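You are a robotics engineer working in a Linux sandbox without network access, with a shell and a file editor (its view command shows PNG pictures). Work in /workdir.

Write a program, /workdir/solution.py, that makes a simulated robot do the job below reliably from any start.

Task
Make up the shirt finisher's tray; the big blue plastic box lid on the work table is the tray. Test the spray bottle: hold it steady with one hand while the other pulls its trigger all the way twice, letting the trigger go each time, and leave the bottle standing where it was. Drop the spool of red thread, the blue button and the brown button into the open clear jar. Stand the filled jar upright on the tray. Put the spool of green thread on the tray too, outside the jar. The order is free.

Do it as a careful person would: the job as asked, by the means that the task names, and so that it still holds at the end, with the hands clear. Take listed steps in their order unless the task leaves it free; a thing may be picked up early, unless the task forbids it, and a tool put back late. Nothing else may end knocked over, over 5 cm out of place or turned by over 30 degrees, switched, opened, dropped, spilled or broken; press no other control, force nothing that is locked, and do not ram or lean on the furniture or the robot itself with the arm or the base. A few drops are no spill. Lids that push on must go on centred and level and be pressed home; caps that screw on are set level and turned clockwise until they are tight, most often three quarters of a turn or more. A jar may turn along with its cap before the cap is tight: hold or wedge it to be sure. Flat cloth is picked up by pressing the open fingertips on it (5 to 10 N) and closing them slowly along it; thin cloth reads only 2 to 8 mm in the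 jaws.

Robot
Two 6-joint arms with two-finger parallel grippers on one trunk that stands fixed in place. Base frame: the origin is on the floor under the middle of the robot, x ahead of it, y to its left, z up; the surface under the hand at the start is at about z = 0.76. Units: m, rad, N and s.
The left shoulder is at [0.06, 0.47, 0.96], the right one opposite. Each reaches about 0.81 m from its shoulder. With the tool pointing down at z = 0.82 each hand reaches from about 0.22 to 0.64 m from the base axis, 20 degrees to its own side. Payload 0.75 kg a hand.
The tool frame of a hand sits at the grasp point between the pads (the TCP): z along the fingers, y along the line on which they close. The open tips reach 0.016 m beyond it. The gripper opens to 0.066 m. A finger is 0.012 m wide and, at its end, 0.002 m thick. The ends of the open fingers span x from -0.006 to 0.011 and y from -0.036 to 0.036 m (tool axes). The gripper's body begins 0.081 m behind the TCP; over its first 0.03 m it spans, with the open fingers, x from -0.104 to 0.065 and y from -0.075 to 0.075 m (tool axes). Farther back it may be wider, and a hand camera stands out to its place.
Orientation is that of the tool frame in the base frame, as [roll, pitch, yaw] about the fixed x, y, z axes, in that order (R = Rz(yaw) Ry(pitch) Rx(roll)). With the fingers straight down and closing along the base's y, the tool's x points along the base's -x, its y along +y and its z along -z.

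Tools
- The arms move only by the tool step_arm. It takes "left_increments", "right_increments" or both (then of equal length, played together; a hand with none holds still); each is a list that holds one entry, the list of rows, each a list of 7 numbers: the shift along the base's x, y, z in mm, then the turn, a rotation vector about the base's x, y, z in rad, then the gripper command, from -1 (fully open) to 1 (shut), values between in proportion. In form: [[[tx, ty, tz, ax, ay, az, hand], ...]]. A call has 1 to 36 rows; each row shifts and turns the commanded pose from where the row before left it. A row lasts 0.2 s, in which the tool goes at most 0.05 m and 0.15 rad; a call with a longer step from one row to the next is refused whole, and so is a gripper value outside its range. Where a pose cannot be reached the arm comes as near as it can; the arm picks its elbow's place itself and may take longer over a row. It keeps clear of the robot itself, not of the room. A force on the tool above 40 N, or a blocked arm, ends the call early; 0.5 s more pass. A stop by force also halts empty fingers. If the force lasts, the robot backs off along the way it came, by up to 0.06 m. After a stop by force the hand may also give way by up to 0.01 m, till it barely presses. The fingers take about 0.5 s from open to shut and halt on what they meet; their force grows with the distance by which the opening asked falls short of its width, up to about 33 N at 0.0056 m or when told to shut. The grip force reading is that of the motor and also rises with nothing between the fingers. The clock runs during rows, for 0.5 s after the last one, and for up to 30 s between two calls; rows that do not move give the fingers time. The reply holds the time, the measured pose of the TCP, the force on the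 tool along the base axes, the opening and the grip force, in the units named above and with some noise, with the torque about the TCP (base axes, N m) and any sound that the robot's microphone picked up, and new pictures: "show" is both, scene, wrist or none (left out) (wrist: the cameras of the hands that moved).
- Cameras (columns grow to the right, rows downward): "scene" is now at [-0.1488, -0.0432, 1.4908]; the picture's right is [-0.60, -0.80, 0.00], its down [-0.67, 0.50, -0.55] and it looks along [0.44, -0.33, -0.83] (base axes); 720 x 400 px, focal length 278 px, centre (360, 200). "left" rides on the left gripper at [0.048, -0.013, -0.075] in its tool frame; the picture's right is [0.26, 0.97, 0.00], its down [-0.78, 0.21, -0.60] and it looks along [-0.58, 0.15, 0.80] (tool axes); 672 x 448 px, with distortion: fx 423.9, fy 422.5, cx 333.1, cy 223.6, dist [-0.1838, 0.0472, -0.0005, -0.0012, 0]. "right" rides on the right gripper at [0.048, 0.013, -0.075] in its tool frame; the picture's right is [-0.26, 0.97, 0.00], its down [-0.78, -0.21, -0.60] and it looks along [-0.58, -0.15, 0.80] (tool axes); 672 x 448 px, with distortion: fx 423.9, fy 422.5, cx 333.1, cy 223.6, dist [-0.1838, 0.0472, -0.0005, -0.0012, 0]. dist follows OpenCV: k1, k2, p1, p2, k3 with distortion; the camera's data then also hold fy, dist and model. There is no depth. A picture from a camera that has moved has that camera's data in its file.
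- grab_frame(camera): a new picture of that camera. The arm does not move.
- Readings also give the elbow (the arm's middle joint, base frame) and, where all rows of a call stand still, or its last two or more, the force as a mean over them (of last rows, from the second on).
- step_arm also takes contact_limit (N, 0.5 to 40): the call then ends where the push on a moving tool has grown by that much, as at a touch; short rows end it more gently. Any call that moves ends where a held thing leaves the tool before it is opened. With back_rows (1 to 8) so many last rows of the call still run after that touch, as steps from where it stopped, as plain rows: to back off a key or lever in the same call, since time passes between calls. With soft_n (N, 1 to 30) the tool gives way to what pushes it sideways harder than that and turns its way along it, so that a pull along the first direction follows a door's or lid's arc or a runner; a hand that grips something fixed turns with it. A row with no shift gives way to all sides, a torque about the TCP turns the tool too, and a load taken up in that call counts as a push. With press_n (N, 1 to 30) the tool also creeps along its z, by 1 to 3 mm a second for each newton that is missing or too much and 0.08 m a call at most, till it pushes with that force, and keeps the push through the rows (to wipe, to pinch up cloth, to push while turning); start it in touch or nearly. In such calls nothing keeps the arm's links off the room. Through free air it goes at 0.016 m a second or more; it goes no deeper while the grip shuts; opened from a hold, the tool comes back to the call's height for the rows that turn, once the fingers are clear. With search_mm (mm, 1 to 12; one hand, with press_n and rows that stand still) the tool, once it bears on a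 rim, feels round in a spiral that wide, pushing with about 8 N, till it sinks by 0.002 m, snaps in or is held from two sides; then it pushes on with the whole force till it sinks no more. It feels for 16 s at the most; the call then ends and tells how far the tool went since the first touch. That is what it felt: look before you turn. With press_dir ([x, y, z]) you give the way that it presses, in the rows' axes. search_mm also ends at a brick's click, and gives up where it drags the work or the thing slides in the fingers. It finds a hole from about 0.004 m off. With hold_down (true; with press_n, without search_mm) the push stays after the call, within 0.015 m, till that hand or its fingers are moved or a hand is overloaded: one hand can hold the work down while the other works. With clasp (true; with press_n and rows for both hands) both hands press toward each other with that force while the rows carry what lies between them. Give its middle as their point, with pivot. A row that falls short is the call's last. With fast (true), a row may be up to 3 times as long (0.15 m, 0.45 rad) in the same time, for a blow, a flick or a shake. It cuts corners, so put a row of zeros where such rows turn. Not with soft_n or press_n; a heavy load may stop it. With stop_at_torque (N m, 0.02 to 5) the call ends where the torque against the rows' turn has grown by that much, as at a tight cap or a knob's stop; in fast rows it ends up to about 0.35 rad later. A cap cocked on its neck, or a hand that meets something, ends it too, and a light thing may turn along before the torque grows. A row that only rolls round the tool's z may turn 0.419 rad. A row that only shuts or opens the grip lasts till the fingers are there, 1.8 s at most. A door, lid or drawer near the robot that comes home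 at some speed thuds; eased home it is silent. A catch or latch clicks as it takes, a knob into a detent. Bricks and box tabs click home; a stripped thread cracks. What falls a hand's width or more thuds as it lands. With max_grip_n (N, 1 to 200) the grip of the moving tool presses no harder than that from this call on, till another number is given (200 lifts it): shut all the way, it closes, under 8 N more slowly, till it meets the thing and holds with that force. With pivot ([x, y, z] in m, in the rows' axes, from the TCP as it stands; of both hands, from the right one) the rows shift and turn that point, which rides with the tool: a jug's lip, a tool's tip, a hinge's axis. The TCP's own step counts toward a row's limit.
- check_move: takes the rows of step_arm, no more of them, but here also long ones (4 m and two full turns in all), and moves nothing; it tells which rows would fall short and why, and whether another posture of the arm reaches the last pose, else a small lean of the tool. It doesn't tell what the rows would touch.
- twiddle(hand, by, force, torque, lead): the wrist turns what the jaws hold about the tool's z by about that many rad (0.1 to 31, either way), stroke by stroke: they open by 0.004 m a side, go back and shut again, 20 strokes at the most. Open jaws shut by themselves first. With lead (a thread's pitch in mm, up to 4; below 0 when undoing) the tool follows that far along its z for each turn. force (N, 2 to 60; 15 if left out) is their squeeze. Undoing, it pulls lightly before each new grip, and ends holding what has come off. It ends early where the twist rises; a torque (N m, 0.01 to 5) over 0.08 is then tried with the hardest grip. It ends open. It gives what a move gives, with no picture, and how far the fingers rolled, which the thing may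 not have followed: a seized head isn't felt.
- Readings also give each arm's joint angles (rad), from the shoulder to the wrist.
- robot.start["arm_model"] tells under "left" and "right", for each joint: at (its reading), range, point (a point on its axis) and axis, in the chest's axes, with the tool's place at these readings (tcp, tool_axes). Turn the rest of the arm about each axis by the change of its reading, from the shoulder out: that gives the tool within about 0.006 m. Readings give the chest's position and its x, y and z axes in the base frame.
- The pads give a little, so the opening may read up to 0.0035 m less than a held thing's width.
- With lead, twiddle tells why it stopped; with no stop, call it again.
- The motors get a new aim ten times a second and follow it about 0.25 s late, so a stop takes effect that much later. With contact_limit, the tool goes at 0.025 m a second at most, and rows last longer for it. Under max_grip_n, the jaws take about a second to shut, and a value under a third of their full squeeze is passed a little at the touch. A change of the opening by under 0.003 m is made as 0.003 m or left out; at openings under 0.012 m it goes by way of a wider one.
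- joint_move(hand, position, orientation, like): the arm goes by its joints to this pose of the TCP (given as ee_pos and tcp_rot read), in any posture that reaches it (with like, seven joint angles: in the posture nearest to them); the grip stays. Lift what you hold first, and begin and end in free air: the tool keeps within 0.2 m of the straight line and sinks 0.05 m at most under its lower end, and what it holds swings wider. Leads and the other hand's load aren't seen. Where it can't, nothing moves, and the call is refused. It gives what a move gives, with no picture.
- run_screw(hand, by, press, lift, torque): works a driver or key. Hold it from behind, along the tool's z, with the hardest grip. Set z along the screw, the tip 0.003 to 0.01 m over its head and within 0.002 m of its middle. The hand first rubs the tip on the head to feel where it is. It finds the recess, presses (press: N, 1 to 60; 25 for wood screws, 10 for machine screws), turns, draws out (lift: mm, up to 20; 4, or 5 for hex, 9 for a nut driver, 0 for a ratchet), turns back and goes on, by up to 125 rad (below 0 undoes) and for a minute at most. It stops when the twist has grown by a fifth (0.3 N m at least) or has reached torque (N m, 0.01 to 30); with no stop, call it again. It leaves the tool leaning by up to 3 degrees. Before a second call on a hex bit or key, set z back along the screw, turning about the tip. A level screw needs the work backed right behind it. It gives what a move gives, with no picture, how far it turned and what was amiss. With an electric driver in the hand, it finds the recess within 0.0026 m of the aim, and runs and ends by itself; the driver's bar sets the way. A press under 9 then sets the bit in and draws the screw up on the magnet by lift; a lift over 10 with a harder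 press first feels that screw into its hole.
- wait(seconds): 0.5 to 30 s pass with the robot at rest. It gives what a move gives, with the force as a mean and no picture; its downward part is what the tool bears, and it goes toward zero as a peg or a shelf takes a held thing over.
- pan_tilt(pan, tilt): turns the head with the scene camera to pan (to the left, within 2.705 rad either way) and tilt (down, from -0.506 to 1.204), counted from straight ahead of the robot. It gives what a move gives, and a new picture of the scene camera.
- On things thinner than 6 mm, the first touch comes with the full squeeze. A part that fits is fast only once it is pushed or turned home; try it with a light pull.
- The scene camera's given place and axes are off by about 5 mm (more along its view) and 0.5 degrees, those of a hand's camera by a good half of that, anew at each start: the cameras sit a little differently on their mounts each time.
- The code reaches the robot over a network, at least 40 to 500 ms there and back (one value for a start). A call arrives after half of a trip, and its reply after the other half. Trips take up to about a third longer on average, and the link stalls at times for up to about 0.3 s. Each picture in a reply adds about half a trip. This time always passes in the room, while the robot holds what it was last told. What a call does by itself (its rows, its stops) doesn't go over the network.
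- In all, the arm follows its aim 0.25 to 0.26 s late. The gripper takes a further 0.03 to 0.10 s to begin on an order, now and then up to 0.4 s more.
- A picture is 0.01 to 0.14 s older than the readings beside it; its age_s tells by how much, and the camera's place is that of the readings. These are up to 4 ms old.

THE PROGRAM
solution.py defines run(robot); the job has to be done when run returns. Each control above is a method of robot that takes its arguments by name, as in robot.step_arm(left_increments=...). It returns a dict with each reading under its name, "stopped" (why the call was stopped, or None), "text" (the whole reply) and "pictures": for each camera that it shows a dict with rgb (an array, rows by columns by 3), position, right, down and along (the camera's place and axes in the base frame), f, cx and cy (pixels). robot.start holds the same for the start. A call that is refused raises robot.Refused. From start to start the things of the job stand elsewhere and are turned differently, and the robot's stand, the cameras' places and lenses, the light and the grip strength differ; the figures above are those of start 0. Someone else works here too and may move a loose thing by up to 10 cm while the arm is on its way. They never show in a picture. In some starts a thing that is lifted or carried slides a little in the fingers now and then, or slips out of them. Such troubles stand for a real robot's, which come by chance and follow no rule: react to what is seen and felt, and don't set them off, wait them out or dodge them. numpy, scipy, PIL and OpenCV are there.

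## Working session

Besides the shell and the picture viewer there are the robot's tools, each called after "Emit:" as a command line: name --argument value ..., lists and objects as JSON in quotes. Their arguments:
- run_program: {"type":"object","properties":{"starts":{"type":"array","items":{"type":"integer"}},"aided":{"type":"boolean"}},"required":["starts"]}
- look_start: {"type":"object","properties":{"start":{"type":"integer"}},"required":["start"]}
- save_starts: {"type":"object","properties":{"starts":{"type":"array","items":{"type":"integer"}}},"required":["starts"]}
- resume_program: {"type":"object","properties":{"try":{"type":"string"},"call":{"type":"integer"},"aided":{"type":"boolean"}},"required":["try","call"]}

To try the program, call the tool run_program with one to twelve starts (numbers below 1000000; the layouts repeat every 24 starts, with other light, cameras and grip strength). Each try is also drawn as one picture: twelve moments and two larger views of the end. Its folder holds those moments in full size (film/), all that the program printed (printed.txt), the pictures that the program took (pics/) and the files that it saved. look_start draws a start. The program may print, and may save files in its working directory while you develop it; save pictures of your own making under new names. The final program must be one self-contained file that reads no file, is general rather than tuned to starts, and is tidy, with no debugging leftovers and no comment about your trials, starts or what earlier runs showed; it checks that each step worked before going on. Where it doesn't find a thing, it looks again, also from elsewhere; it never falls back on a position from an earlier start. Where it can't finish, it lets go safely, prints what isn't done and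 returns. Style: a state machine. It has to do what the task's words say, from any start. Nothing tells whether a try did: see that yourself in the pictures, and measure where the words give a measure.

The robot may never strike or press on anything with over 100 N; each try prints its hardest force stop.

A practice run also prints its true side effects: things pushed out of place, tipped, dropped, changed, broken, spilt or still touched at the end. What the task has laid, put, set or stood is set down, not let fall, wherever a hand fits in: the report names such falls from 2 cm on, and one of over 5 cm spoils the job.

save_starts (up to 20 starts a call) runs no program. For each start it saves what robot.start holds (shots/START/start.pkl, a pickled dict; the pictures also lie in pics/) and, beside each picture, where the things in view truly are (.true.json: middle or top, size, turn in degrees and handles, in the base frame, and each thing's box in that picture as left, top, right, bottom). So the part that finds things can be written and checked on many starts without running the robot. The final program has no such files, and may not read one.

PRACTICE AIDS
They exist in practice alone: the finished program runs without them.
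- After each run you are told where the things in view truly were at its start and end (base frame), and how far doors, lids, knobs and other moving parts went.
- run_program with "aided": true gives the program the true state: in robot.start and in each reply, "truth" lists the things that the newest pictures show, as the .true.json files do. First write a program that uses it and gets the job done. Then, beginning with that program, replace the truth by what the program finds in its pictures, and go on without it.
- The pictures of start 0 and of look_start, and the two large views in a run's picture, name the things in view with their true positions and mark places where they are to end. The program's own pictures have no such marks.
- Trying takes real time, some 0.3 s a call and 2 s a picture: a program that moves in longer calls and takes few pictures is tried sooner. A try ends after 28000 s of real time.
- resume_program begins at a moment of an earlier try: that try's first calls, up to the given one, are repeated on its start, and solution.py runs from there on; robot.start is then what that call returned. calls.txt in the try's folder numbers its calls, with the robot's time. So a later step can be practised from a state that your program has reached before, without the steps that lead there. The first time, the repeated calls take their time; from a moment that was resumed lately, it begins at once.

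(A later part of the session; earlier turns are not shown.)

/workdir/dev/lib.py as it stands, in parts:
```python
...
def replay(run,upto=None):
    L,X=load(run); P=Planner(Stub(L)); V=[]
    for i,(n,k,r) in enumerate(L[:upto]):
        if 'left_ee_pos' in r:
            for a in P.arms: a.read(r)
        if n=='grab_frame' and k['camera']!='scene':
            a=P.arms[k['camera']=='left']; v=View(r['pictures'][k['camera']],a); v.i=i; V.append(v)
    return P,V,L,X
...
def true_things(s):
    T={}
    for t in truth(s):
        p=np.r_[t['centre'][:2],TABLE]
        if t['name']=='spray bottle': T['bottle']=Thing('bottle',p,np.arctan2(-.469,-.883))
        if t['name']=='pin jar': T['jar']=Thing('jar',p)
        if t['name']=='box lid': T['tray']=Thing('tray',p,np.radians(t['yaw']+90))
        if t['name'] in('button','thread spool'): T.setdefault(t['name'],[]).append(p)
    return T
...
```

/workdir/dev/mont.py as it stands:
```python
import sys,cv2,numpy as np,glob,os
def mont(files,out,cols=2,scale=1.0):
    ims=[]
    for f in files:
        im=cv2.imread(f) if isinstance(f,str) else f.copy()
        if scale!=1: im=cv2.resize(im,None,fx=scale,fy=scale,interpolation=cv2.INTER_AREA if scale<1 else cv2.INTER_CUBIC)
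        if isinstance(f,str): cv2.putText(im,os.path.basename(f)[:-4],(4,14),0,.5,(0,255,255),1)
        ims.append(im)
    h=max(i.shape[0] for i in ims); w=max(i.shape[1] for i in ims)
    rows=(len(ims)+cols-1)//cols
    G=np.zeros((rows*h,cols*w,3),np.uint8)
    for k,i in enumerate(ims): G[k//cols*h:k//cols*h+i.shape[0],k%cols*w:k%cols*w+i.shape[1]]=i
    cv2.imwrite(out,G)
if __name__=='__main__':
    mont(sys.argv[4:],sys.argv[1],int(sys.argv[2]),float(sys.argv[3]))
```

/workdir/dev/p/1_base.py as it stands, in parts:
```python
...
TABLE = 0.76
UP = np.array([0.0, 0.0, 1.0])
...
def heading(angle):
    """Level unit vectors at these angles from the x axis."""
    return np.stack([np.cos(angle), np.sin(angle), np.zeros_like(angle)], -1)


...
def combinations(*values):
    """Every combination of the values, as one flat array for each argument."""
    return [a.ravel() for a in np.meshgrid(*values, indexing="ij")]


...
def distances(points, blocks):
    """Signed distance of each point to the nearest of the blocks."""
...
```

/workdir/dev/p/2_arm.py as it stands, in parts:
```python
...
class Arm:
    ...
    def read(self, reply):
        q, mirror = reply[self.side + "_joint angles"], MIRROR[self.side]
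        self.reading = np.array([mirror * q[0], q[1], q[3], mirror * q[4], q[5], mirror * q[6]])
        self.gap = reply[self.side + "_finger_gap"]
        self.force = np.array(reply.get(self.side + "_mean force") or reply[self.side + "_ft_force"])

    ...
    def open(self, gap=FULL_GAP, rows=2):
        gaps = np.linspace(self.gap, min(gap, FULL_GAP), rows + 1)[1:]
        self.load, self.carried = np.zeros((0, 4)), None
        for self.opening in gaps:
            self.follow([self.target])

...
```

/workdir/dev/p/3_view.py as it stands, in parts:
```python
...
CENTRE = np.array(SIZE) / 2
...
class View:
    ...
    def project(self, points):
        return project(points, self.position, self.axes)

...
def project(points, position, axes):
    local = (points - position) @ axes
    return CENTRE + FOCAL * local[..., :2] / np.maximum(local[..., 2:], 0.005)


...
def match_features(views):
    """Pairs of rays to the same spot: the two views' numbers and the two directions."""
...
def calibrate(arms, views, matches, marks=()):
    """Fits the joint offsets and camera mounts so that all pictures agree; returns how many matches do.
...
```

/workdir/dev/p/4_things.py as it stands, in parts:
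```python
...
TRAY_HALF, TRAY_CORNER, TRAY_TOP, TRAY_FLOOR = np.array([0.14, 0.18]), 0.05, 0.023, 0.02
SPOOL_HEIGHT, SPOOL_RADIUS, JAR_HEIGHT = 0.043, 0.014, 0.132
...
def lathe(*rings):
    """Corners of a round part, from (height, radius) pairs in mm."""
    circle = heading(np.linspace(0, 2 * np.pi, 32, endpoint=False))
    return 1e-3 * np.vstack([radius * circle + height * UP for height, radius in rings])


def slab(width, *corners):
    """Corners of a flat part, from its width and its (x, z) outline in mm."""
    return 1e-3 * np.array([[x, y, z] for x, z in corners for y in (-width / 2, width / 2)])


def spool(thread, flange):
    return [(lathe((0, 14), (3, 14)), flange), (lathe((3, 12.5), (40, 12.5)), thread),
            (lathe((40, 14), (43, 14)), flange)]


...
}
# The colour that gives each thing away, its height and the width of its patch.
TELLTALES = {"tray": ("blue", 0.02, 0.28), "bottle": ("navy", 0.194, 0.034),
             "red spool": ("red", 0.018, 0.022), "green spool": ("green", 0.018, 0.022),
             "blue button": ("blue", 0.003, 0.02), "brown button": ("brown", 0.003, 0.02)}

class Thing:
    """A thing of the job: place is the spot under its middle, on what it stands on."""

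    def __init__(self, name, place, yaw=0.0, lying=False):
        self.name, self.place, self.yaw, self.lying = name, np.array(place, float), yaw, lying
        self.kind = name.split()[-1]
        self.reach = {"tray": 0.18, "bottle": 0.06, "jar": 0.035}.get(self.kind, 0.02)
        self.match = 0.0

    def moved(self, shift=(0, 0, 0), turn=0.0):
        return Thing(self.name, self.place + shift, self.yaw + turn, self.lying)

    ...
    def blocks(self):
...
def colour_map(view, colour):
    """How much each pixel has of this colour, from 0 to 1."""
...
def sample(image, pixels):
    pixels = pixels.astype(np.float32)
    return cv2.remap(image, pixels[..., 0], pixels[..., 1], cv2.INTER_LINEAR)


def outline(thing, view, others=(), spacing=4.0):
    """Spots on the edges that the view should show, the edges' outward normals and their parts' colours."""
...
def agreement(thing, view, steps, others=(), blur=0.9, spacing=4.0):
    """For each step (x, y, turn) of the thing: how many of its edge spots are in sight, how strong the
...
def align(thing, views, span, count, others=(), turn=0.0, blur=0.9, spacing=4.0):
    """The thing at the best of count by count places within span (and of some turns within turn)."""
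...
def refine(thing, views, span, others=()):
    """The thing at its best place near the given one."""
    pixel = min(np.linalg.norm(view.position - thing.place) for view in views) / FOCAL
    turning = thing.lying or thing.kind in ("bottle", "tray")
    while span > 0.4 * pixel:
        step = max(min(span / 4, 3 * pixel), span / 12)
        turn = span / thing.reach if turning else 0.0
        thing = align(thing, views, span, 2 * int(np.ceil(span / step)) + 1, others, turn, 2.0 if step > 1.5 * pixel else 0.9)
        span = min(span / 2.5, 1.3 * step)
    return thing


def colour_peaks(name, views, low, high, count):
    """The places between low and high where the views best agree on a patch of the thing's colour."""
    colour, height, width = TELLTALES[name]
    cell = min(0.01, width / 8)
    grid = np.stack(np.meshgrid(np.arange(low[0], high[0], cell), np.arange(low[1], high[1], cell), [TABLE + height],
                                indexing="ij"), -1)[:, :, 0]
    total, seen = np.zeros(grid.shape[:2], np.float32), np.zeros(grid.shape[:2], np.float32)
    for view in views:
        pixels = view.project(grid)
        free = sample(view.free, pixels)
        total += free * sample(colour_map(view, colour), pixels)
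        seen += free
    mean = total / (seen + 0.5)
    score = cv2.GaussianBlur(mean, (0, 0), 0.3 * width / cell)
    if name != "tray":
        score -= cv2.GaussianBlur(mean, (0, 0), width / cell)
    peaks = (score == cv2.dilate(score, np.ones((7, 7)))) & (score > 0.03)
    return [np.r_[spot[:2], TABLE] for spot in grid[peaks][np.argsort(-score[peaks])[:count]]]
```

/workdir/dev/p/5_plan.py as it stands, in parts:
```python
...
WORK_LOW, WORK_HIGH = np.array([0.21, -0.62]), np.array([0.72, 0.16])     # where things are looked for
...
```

View /workdir/dev/m.png

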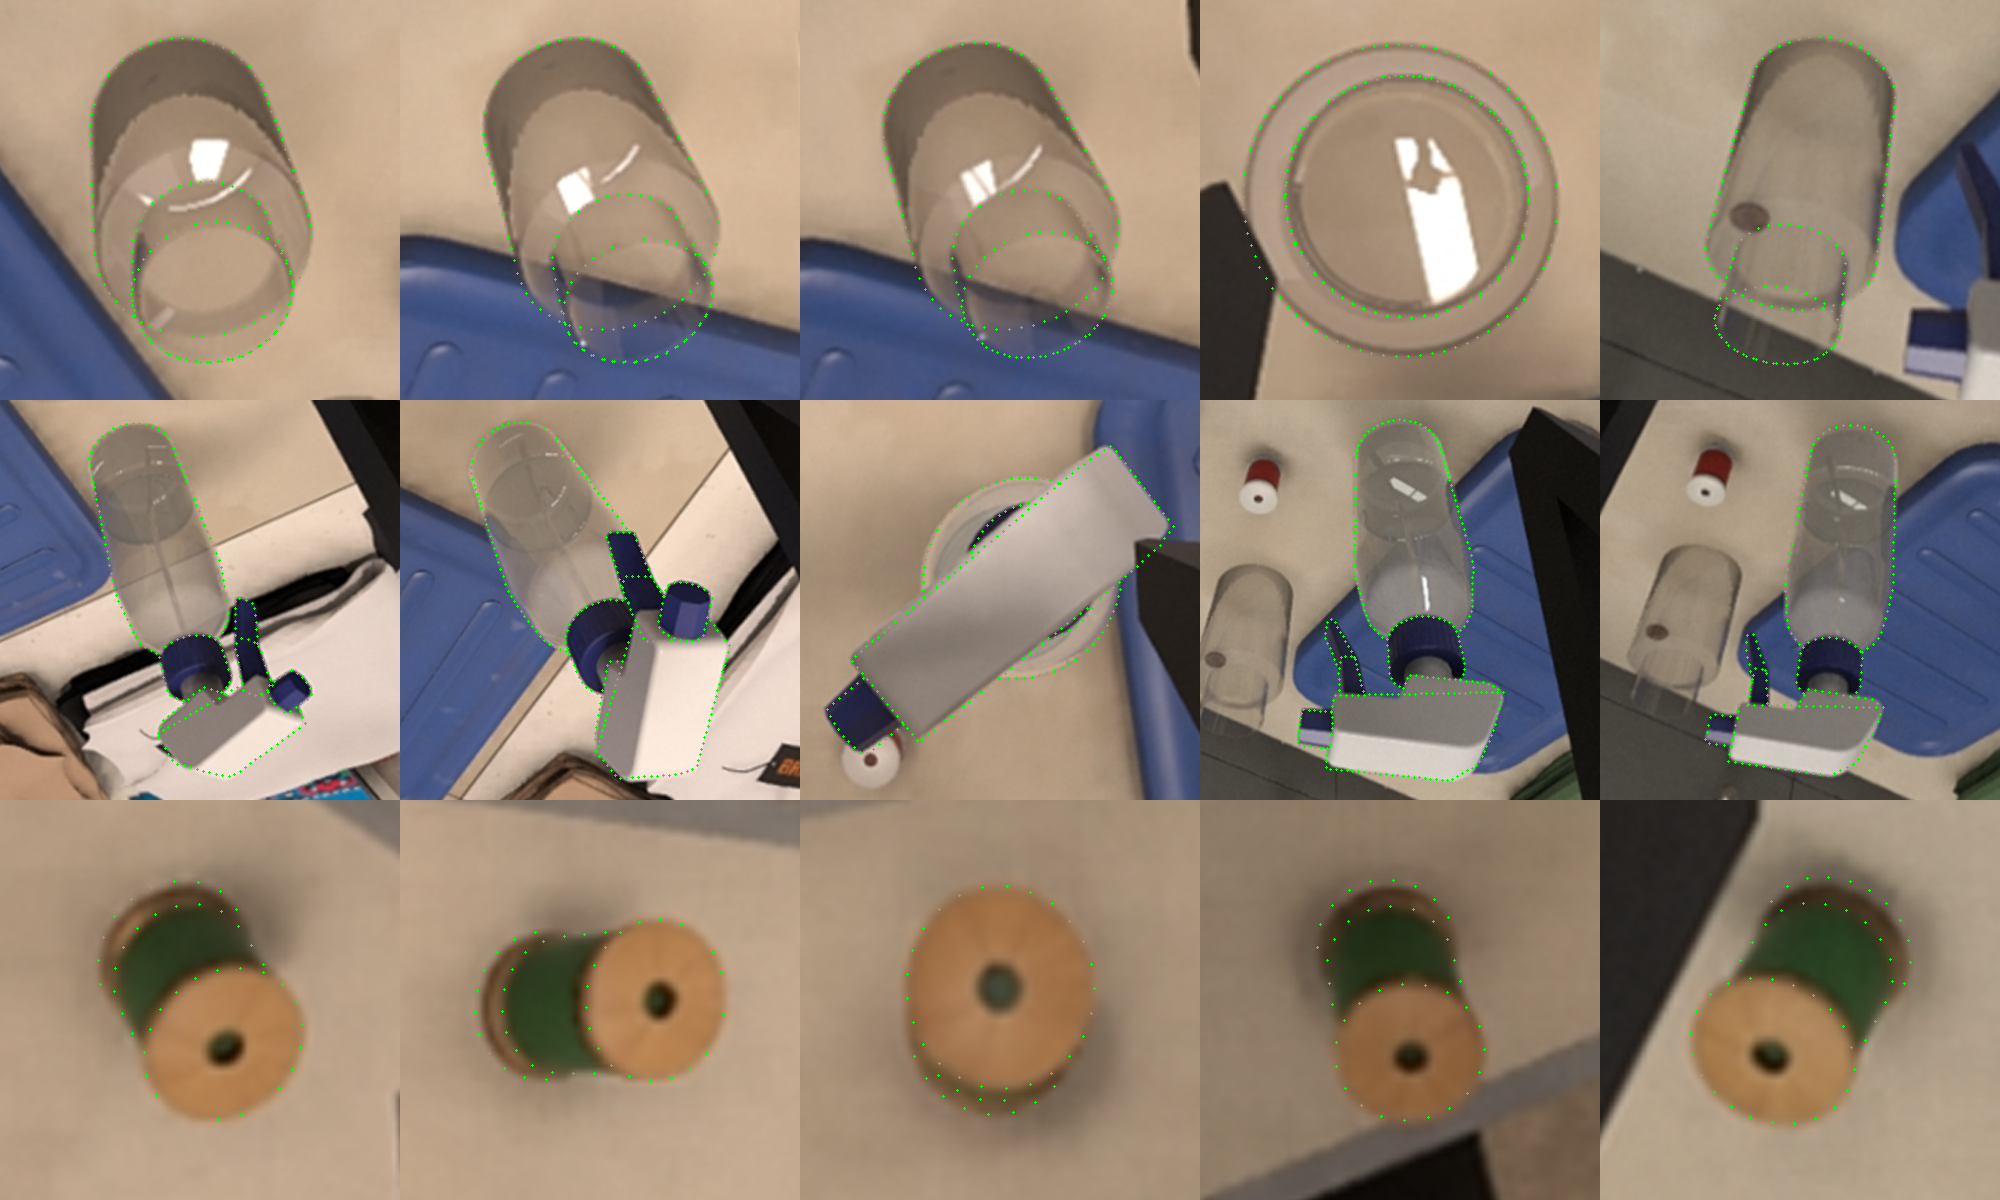

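```bash
cd /workdir/dev && python3 - <<'E'
s=open('p/4_things.py').read()
a=s.index('def spool(thread'); b=s.index('# The colour that gives')
s=s[:a]+'''def spool(thread, flange, thickness):
    top = 1000 * SPOOL_HEIGHT
    return [(lathe((0, 14), (thickness, 14)), flange), (lathe((thickness, 12), (top - thickness, 12)), thread),
            (lathe((top - thickness, 14), (top, 14)), flange)]


def tray_slab():
    corners = lathe((1, 1000 * TRAY_CORNER), (1000 * TRAY_TOP, 1000 * TRAY_CORNER))
    return corners + np.sign(corners + 1e-9) * np.r_[TRAY_HALF - TRAY_CORNER, 0]


# Convex parts of each thing, with their colours. The spray bottle's nozzle points along its x.
SHAPES = {
    "tray": [(tray_slab(), "blue")],
    "bottle": [(lathe((0, 32), (100, 34), (130, 34), (155, 30), (163, 28), (171, 22), (178, 17)), "clear"),
               (lathe((185, 18), (204, 18)), "navy"),
               (slab(23.5, (-30, 222), (-21, 243), (-7, 251.5), (46, 251.5), (46, 233), (10, 233)), "plain"),
               (slab(23.5, (-30, 222), (-23, 218), (12, 218), (18, 233)), "plain"),
               (lathe((46, 7.2), (59, 7.2))[:, ::-1] + 0.2415 * UP, "navy"),
               (slab(11, (31, 233), (41, 233), (42, 205), (36, 205)), "navy"),
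               (slab(11, (36, 205), (42, 205), (50, 184), (46, 182)), "navy")],
    "jar": [(lathe((0, 31), (6, 35), (101, 35), (104, 24)), "clear"),
            (lathe((104, 22.5), (133, 24)), "clear"), (lathe((133, 23.5)), "clear")],
    "red spool": spool("red", "plain", 2),
    "green spool": spool("green", "wood", 6),
    "blue button": [(lathe((2, 11), (3.5, 11)), "blue")],
    "brown button": [(lathe((2, 11), (3.5, 11)), "brown")],
}
'''+s[b:]
s+='''
def tray_overhang(tray, place):
    """How far a place lies outside of the tray's edge (inside: below zero)."""
    return float(distances(np.r_[place[:2], TABLE], [np.r_[tray.blocks()[0][:2], -1, 2, tray.blocks()[0][4:]]]))


def candidates(name, views, low, high, known):
    """Where the thing may be between low and high, the best guess first. known holds the other things."""
    others = [thing for thing in known.values() if thing.name not in (name, "tray")]
    if name == "jar":
        places = np.column_stack(combinations(*(np.arange(a + 0.02, b + 0.02, 0.04) for a, b in zip(low, high)), TABLE))
        span, count = 0.02, 11
    else:
        places, span, count = colour_peaks(name, views, low, high, 4), 0.04 if name == "tray" else 0.012, 9
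    poses = {"bottle": [(yaw, False) for yaw in np.arange(16) * np.pi / 8],
             "tray": [(yaw, False) for yaw in np.arange(-4, 4) * np.pi / 8],
             "spool": [(0.0, False)] + [(yaw, True) for yaw in np.arange(8) * np.pi / 8]}
    guesses = []
    for place in places:
        if name != "tray" and "tray" in known and tray_overhang(known["tray"], place) < -0.01:
            place = place + TRAY_FLOOR * UP
        near = [view for view in views if np.abs(view.project(place + 0.05 * UP) - CENTRE).max() < 450]
        for yaw, lying in poses.get(name.split()[-1], [(0.0, False)]) if near else []:
            guesses.append(align(Thing(name, place, yaw, lying), near, span, count, turn=0.17 if name in poses else 0.0,
                                 blur=2.0, spacing=8.0))
    solid = [other for other in others if other.kind == "bottle" or other.kind == "jar" and name == "bottle"]
    guesses = [guess for guess in guesses
               if all(np.linalg.norm((guess.place - other.place)[:2]) > 0.04 + 0.02 * (name == "jar") for other in solid)]
    guesses.sort(key=lambda guess: -guess.match)
    return sorted((refine(guess, views, span / 3, others) for guess in guesses[:4]), key=lambda guess: -guess.match)

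'''
open('p/4_things.py','w').write(s)
E
cat > t17.py <<'E'
from lib import *
for run in sys.argv[1:]:
    s=int(run.split('start')[1]); P,V,L,X=replay(run); V=V[:16]; m=match_features(V); calibrate(P.arms,V,m); T=true_things(s); K={}
    for n in SHAPES:
        t0=time.time(); C=candidates(n,V,WORK_LOW,WORK_HIGH,K); K[n]=C[0]
        tp=[T[n].place] if n in T else T['button' if 'button' in n else 'thread spool']
        print(run,n,'%.1fs'%(time.time()-t0),end=' ')
        for c in C:
            d=min((c.place-p for p in tp),key=np.linalg.norm)*1000
            print('| %.1f %.1f y%.0f%s e%.2f c%.2f n%d'%(d[0],d[1],np.degrees(c.yaw),'L'*c.lying,c.edge,c.colour,c.seen),end=' ')
        print()
E
python3 t17.py 007_start0 007_start1 007_start19
```

```text
007_start0 tray 3.0s | -2.5 -6.5 y-1 e1.70 c0.32 n557 | 8.1 -10.7 y-7 e0.99 c0.50 n513 | 38.0 30.7 y-90 e0.91 c0.42 n529 | 8.5 -11.0 y7 e0.86 c0.44 n528 
007_start0 bottle 9.2s | 0.4 -2.7 y207 e1.26 c0.56 n2394 | -0.3 -2.6 y210 e1.22 c0.54 n2380 | -0.7 -3.9 y45 e0.88 c0.31 n2166 | -0.6 -4.1 y236 e0.85 c0.33 n2263 
007_start0 jar 4.3s | -2.6 -2.1 y0 e1.43 c0.00 n1874 | -2.7 -2.1 y0 e1.43 c0.00 n1874 | -2.6 -2.2 y0 e1.43 c0.00 n1875 | -2.5 -2.2 y0 e1.43 c0.00 n1874 
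007_start0 red spool 0.7s | -1.4 -3.4 y0 e1.63 c0.38 n573 | -1.3 -3.6 y86L e0.54 c0.16 n593 | -1.1 -2.8 y75L e0.51 c0.15 n603 | -9.8 -0.5 y-6L e0.41 c0.13 n604 
007_start0 green spool 0.8s | -0.2 -4.1 y0 e1.77 c0.53 n460 | 0.7 3.0 y70L e0.59 c0.15 n492 | -0.0 3.0 y77L e0.54 c0.15 n480 | 2.1 2.5 y61L e0.53 c0.15 n508 
007_start0 blue button 0.3s | -2.4 -1.5 y0 e2.42 c0.68 n185 | 220.4 -58.5 y0 e0.40 c0.76 n46 | 102.6 -23.4 y0 e0.23 c0.77 n114 | 102.7 17.7 y0 e0.10 c0.86 n110 
007_start0 brown button 0.3s | -4.0 -2.4 y0 e2.28 c0.57 n127 | 268.4 404.0 y0 e0.55 c0.31 n68 | 45.6 79.6 y0 e0.76 c0.06 n10 | 346.2 434.5 y0 e0.42 c0.31 n29 
007_start1 tray 2.9s | 58.7 43.8 y-91 e0.72 c0.39 n486 | 64.8 -19.6 y-80 e0.44 c0.53 n416 | 77.2 32.4 y-29 e0.43 c0.43 n378 | 81.4 31.6 y-32 e0.41 c0.45 n374 
007_start1 bottle 8.0s | -2.2 0.0 y208 e1.54 c0.48 n2195 | -2.5 0.5 y210 e1.46 c0.47 n2177 | -2.3 -0.3 y43 e0.95 c0.22 n1866 | -2.3 -0.2 y20 e0.89 c0.18 n1909 
007_start1 jar 4.4s | -0.8 0.1 y0 e1.40 c0.00 n1526 | 321.5 -113.8 y0 e0.41 c0.00 n120 | 184.7 -208.0 y0 e0.36 c0.00 n248 | 334.9 -206.1 y0 e0.34 c0.00 n88 
007_start1 red spool 0.7s | -1.3 -0.6 y0 e1.45 c0.31 n608 | -1.5 -3.0 y79L e0.42 c0.16 n640 | -9.2 1.1 y-8L e0.44 c0.13 n644 | -7.6 2.0 y164L e0.39 c0.10 n629 
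007_start1 green spool 0.9s | -1.7 -0.7 y0 e1.70 c0.76 n418 | -4.0 -8.2 y71L e0.58 c0.27 n462 | -0.0 8.2 y81L e0.55 c0.29 n440 | 0.6 -1.9 y161L e0.51 c0.11 n471 
007_start1 blue button 0.3s | -0.8 -0.6 y0 e2.34 c0.54 n170 | 76.1 171.4 y0 e0.08 c0.81 n96 | 260.0 240.9 y0 e0.30 c0.52 n69 | 227.8 176.5 y0 e0.17 c0.65 n108 
007_start1 brown button 0.3s | 0.4 0.2 y0 e2.35 c0.77 n117 | 323.5 463.4 y0 e0.65 c0.72 n22 | 372.5 355.2 y0 e0.45 c0.51 n57 | 57.6 94.6 y0 e0.52 c0.31 n4 
007_start19 tray 3.0s | 66.9 39.4 y-90 e0.73 c0.62 n393 | 57.4 56.4 y-83 e0.86 c0.41 n425 | 58.2 31.3 y83 e0.70 c0.53 n400 | 53.0 26.7 y25 e0.57 c0.44 n416 
007_start19 bottle 9.8s | 7.5 0.6 y204 e1.21 c0.48 n1850 | 7.1 1.4 y210 e1.16 c0.50 n1833 | 7.5 -0.2 y256 e0.82 c0.35 n1628 | 7.7 -0.5 y275 e0.76 c0.35 n1610 
007_start19 jar 4.7s | 8.1 3.3 y0 e1.22 c0.00 n849 | 8.1 3.3 y0 e1.22 c0.00 n849 | 8.2 3.2 y0 e1.22 c0.00 n847 | 243.7 35.2 y0 e0.54 c0.00 n115 
007_start19 red spool 0.8s | 7.4 -0.1 y0 e1.47 c0.34 n417 | 8.4 13.8 y86L e0.49 c0.30 n419 | 4.5 14.6 y104L e0.42 c0.29 n426 | 3.1 7.4 y138L e0.42 c0.15 n444 
007_start19 green spool 0.9s | 8.1 2.6 y0 e1.55 c0.43 n523 | 7.1 -6.9 y86L e0.56 c0.24 n494 | 7.3 -3.3 y84L e0.53 c0.22 n510 | 4.8 6.4 y-6L e0.47 c0.11 n599 
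007_start19 blue button 0.3s | 8.9 0.9 y0 e2.06 c0.51 n114 | 200.4 286.9 y0 e0.16 c0.87 n97 | 388.4 -6.4 y0 e0.32 c0.62 n8 | 371.0 -7.7 y0 e0.26 c0.62 n8 
007_start19 brown button 0.3s | 8.8 1.1 y0 e1.91 c0.35 n113 | 254.6 592.1 y0 e0.65 c0.34 n46 | -5.3 59.1 y0 e0.93 c0.04 n22 | 243.8 624.2 y0 e0.43 c0.42 n55 
```

```bash
cd /workdir/dev && python3 - <<'E'
s=open('p/4_things.py').read()
a=s.index('def colour_peaks'); b=s.index('def tray_overhang')
s=s[:a]+'''def colour_peaks(name, views, low, high, count):
    """The places between low and high where the views best agree on a patch of the thing's colour."""
    colour, height, width = TELLTALES[name]
    cell = min(0.01, width / 8)
    x, y = (np.arange(a - width, b + width, cell) for a, b in zip(low, high))
    grid = np.column_stack(combinations(x, y, TABLE + height)).reshape(len(x), len(y), 3)
    total, seen = np.zeros((2, len(x), len(y)), np.float32)
    for view in views:
        pixels = view.project(grid)
        free = sample(view.free, pixels)
        total += free * sample(colour_map(view, colour), pixels)
        seen += free
    if name == "tray":
        score = cv2.blur((total - 0.35 * seen) / (seen + 0.2), (2 * TRAY_HALF[::-1] / cell).astype(int).tolist())
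    else:
        share = total / (seen + 0.5)
        score = cv2.GaussianBlur(share, (0, 0), 0.3 * width / cell) - cv2.GaussianBlur(share, (0, 0), width / cell)
    inside = ((grid[..., :2] >= low) & (grid[..., :2] <= high)).all(-1)
    peaks = (score == cv2.dilate(score, np.ones((7, 7)))) & (score > 0.03) & inside
    return [np.r_[spot[:2], TABLE] for spot in grid[peaks][np.argsort(-score[peaks])[:count]]]


'''+s[b:]
a=s.index('def candidates')
s=s[:a]+'''def convincing(thing):
    edge, colour = LEAST_MATCH[thing.kind]
    return thing.edge >= edge and thing.colour >= colour


def in_sight(thing, view, others=()):
    """The share of the thing's edges that the view shows."""
    return agreement(thing, view, np.zeros((1, 3)), others)[0, 0] / max(len(outline(thing, view)[0]), 1)


def search(name, views, low, high, known):
    """The thing's likeliest pose between low and high, or None. known holds the other things."""
    others = [thing for thing in known.values() if thing.name not in (name, "tray")]
    if name == "jar":
        places = np.column_stack(combinations(*(np.arange(a + 0.02, b + 0.02, 0.04) for a, b in zip(low, high)), TABLE))
        span, count = 0.02, 11
    elif name == "tray":
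        places, span, count = colour_peaks(name, views, low, high, 2), 0.04, 13
    else:
        places, span, count = colour_peaks(name, views, low, high, 3), 0.01, 7
    poses = {"bottle": [(yaw, False) for yaw in np.arange(16) * np.pi / 8],
             "tray": [(yaw, False) for yaw in np.arange(-4, 4) * np.pi / 8],
             "spool": [(0.0, False)] + [(yaw, True) for yaw in np.arange(8) * np.pi / 8]}
    guesses = []
    for place in places:
        if name != "tray" and "tray" in known and tray_overhang(known["tray"], place) < -0.01:
            place = place + TRAY_FLOOR * UP
        near = [view for view in views if np.abs(view.project(place + 0.05 * UP) - CENTRE).max() < 450]
        for yaw, lying in poses.get(name.split()[-1], [(0.0, False)]) if near else []:
            guesses.append(align(Thing(name, place, yaw, lying), near, span, count, turn=0.17 * (name in poses),
                                 blur=2.0, spacing=8.0))
    if name != "bottle" and "bottle" in known:
        guesses = [guess for guess in guesses
                   if np.linalg.norm((guess.place - known["bottle"].place)[:2]) > 0.025 + guess.reach]
    guesses.sort(key=lambda guess: -guess.match)
    found = [refine(guess, views, span / 2, others) for guess in guesses[:4]]
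    return max(filter(convincing, found), key=lambda thing: thing.match, default=None)


def landmarks(things, views):
    """The tops of the buttons and standing spools: their heights and where each view shows them."""
    marks = []
    for thing in things:
        if thing.kind in ("button", "spool") and not thing.lying:
            others = [other for other in things if other is not thing and other.name != "tray"]
            top = (SPOOL_HEIGHT if thing.kind == "spool" else 0.003) * UP
            seen = [(view, refine(thing, [view], 0.004, others)) for view in views if in_sight(thing, view, others) > 0.85]
            sightings = [(view, view.project(found.place + top)) for view, found in seen if convincing(found)]
            if len(sightings) > 2:
                marks.append((thing.place[2] + top[2], sightings))
    return marks

'''
s=s.replace('''

class Thing:''','''# Edge strength and share of the right colour from which on a thing counts as seen.
LEAST_MATCH = {"tray": (0.8, 0.1), "bottle": (0.85, 0.2), "jar": (0.7, 0.0), "spool": (0.8, 0.1), "button": (1.0, 0.1)}


class Thing:''')
s=s.replace('turn = span / thing.reach if turning else 0.0','turn = 1.5 * span / thing.reach if turning else 0.0')
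open('p/4_things.py','w').write(s)
E
cat > t17.py <<'E'
from lib import *
rng=np.random.default_rng(0); S={}
for run in sys.argv[1:]:
    s=int(run.split('start')[1]); P,V,L,X=replay(run); V=V[:16]; m=match_features(V); calibrate(P.arms,V,m); T=true_things(s); K={}; t0=time.time()
    for n in SHAPES: K[n]=search(n,V,WORK_LOW,WORK_HIGH,K)
    print(run,'search',round(time.time()-t0)); t0=time.time()
    mk=landmarks(list(K.values()),V); print([len(x[1]) for x in mk],calibrate(P.arms,V,m,mk),round(time.time()-t0))
    for a in P.arms: print(np.degrees(a.errors[:6]).round(2),(a.errors[6:9]*1000).round(1),np.degrees(a.errors[9:]).round(2))
    for n in K:
        O=[o for o in K.values() if o.name not in(n,'tray')]
        c=K[n]=refine(K[n],V,.008,O); tp=[T[n].place] if n in T else T['button' if 'button' in n else 'thread spool']
        d=min((c.place-p for p in tp),key=np.linalg.norm)*1000
        print('| %s %.1f %.1f y%.0f%s e%.2f c%.2f'%(n,d[0],d[1],np.degrees(c.yaw),'L'*c.lying,c.edge,c.colour),end=' ')
        for v in V:
            if in_sight(c,v,O)>.6: f=refine(c,[v],.006,O); S.setdefault((n,1),[]).append((f.edge,f.colour,np.linalg.norm(f.place-c.place)*1000))
            d=c.moved(rng.uniform(.025,.1)*heading(rng.uniform(0,6.28)))
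            if in_sight(d,v,O)>.6: f=refine(d,[v],.006,O); S.setdefault((n,0),[]).append((f.edge,f.colour,0))
    print()
for k in sorted(S):
    A=np.array(S[k]); print(k,len(A),'e',np.percentile(A[:,0],[0,10,50,90,100]).round(2),'c',np.percentile(A[:,1],[0,10,50,90,100]).round(2),'d',np.percentile(A[:,2],[50,90,100]).round(1))
E
python3 t17.py 007_start0 007_start1 007_start19
```

```text
007_start0 search 15
[11, 9, 10, 7] 583 1
[-1.52  0.07 -0.18  2.23  1.68  1.09] [ 5.8 -2.7 -5.6] [-0.07 -0.05  0.03]
[ 0.07 -0.05  0.19 -2.01 -2.2  -2.04] [ 2.3 -1.7  1. ] [ 0.07 -0.13 -0.06]
| tray -1.6 -5.6 y-1 e1.88 c0.35 | bottle 0.3 -3.4 y208 e1.31 c0.57 | jar -1.9 -2.7 y0 e1.50 c0.00 | red spool -0.8 -3.7 y0 e1.66 c0.40 | green spool 0.8 -4.0 y0 e1.79 c0.53 | blue button -1.8 -1.7 y0 e2.49 c0.74 | brown button -3.2 -2.6 y0 e2.37 c0.60 
007_start1 search 16
[12, 9, 9, 7] 723 1
[ 0.46 -0.12 -0.   -0.86 -0.16  0.52] [ 1.3 -1.6 -2.1] [-0.13 -0.16  0.15]
[ 1.1  -0.4   0.16 -1.93  1.25  1.83] [-0.4 -1.9 -1.2] [-0.05 -0.35 -0.03]
| tray 0.8 1.6 y0 e1.96 c0.35 | bottle -0.9 0.6 y209 e1.49 c0.54 | jar 0.6 0.3 y0 e1.44 c0.00 | red spool -0.1 -0.2 y0 e1.62 c0.36 | green spool -0.3 -0.4 y0 e1.82 c0.84 | blue button 0.9 -0.2 y0 e2.31 c0.59 | brown button 1.7 0.3 y0 e2.42 c0.82 
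007_start19 search 16
[8, 9, 8, 5] 505 1
[ 0.15  0.24 -0.58  0.79 -1.54 -1.4 ] [ 3.2 -0.7 -6. ] [-0.14 -0.24  0.11]
[ 1.83  0.19 -0.3  -4.07 -0.15 -0.36] [ 3.1 -3.1  2.6] [-0.26  0.16 -0.1 ]
| tray 8.5 2.5 y0 e1.82 c0.52 | bottle 8.1 3.7 y208 e1.36 c0.57 | jar 8.8 2.0 y0 e1.28 c0.00 | red spool 8.6 1.8 y0 e1.68 c0.34 | green spool 8.5 1.6 y0 e1.63 c0.59 | blue button 9.3 1.4 y0 e2.25 c0.66 | brown button 9.4 1.6 y0 e2.10 c0.37 
('blue button', 0) 26 e [0.05 0.08 0.14 0.35 0.62] c [0. 0. 0. 0. 0.] d [0. 0. 0.]
('blue button', 1) 33 e [0.28 1.24 1.54 1.73 1.79] c [0.   0.07 0.61 0.71 0.73] d [ 0.7  1.1 10. ]
('bottle', 0) 15 e [-0.04  0.05  0.23  0.35  0.57] c [0.   0.   0.02 0.2  0.34] d [0. 0. 0.]
('bottle', 1) 19 e [1.33 1.44 1.56 1.76 1.82] c [0.22 0.23 0.59 0.73 0.8 ] d [1.4 3.5 4.4]
('brown button', 0) 24 e [0.03 0.05 0.15 0.27 0.4 ] c [0.   0.   0.   0.   0.02] d [0. 0. 0.]
('brown button', 1) 25 e [0.42 1.15 1.58 1.77 1.83] c [0.   0.07 0.44 0.75 0.78] d [0.8 1.8 2.2]
('green spool', 0) 28 e [-0.    0.03  0.17  0.48  0.63] c [0.   0.   0.   0.21 0.31] d [0. 0. 0.]
('green spool', 1) 29 e [0.58 1.44 1.55 1.75 1.78] c [0.   0.52 0.62 0.79 0.81] d [0.8 2.3 2.9]
('jar', 0) 20 e [0.02 0.07 0.19 0.43 0.43] c [0. 0. 0. 0. 0.] d [0. 0. 0.]
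('jar', 1) 22 e [0.56 1.07 1.46 1.64 1.73] c [0. 0. 0. 0. 0.] d [1.3 2.  3.6]
('red spool', 0) 31 e [0.01 0.08 0.2  0.38 0.68] c [0. 0. 0. 0. 0.] d [0. 0. 0.]
('red spool', 1) 35 e [0.37 1.11 1.45 1.59 1.68] c [0.   0.17 0.42 0.52 0.56] d [1.3 3.  3.6]
('tray', 0) 4 e [0.37 0.39 0.53 0.69 0.72] c [0.11 0.14 0.26 0.32 0.33] d [0. 0. 0.]
('tray', 1) 4 e [1.52 1.55 1.74 1.87 1.88] c [0.42 0.42 0.45 0.5  0.51] d [1.9 4.5 5.4]
```

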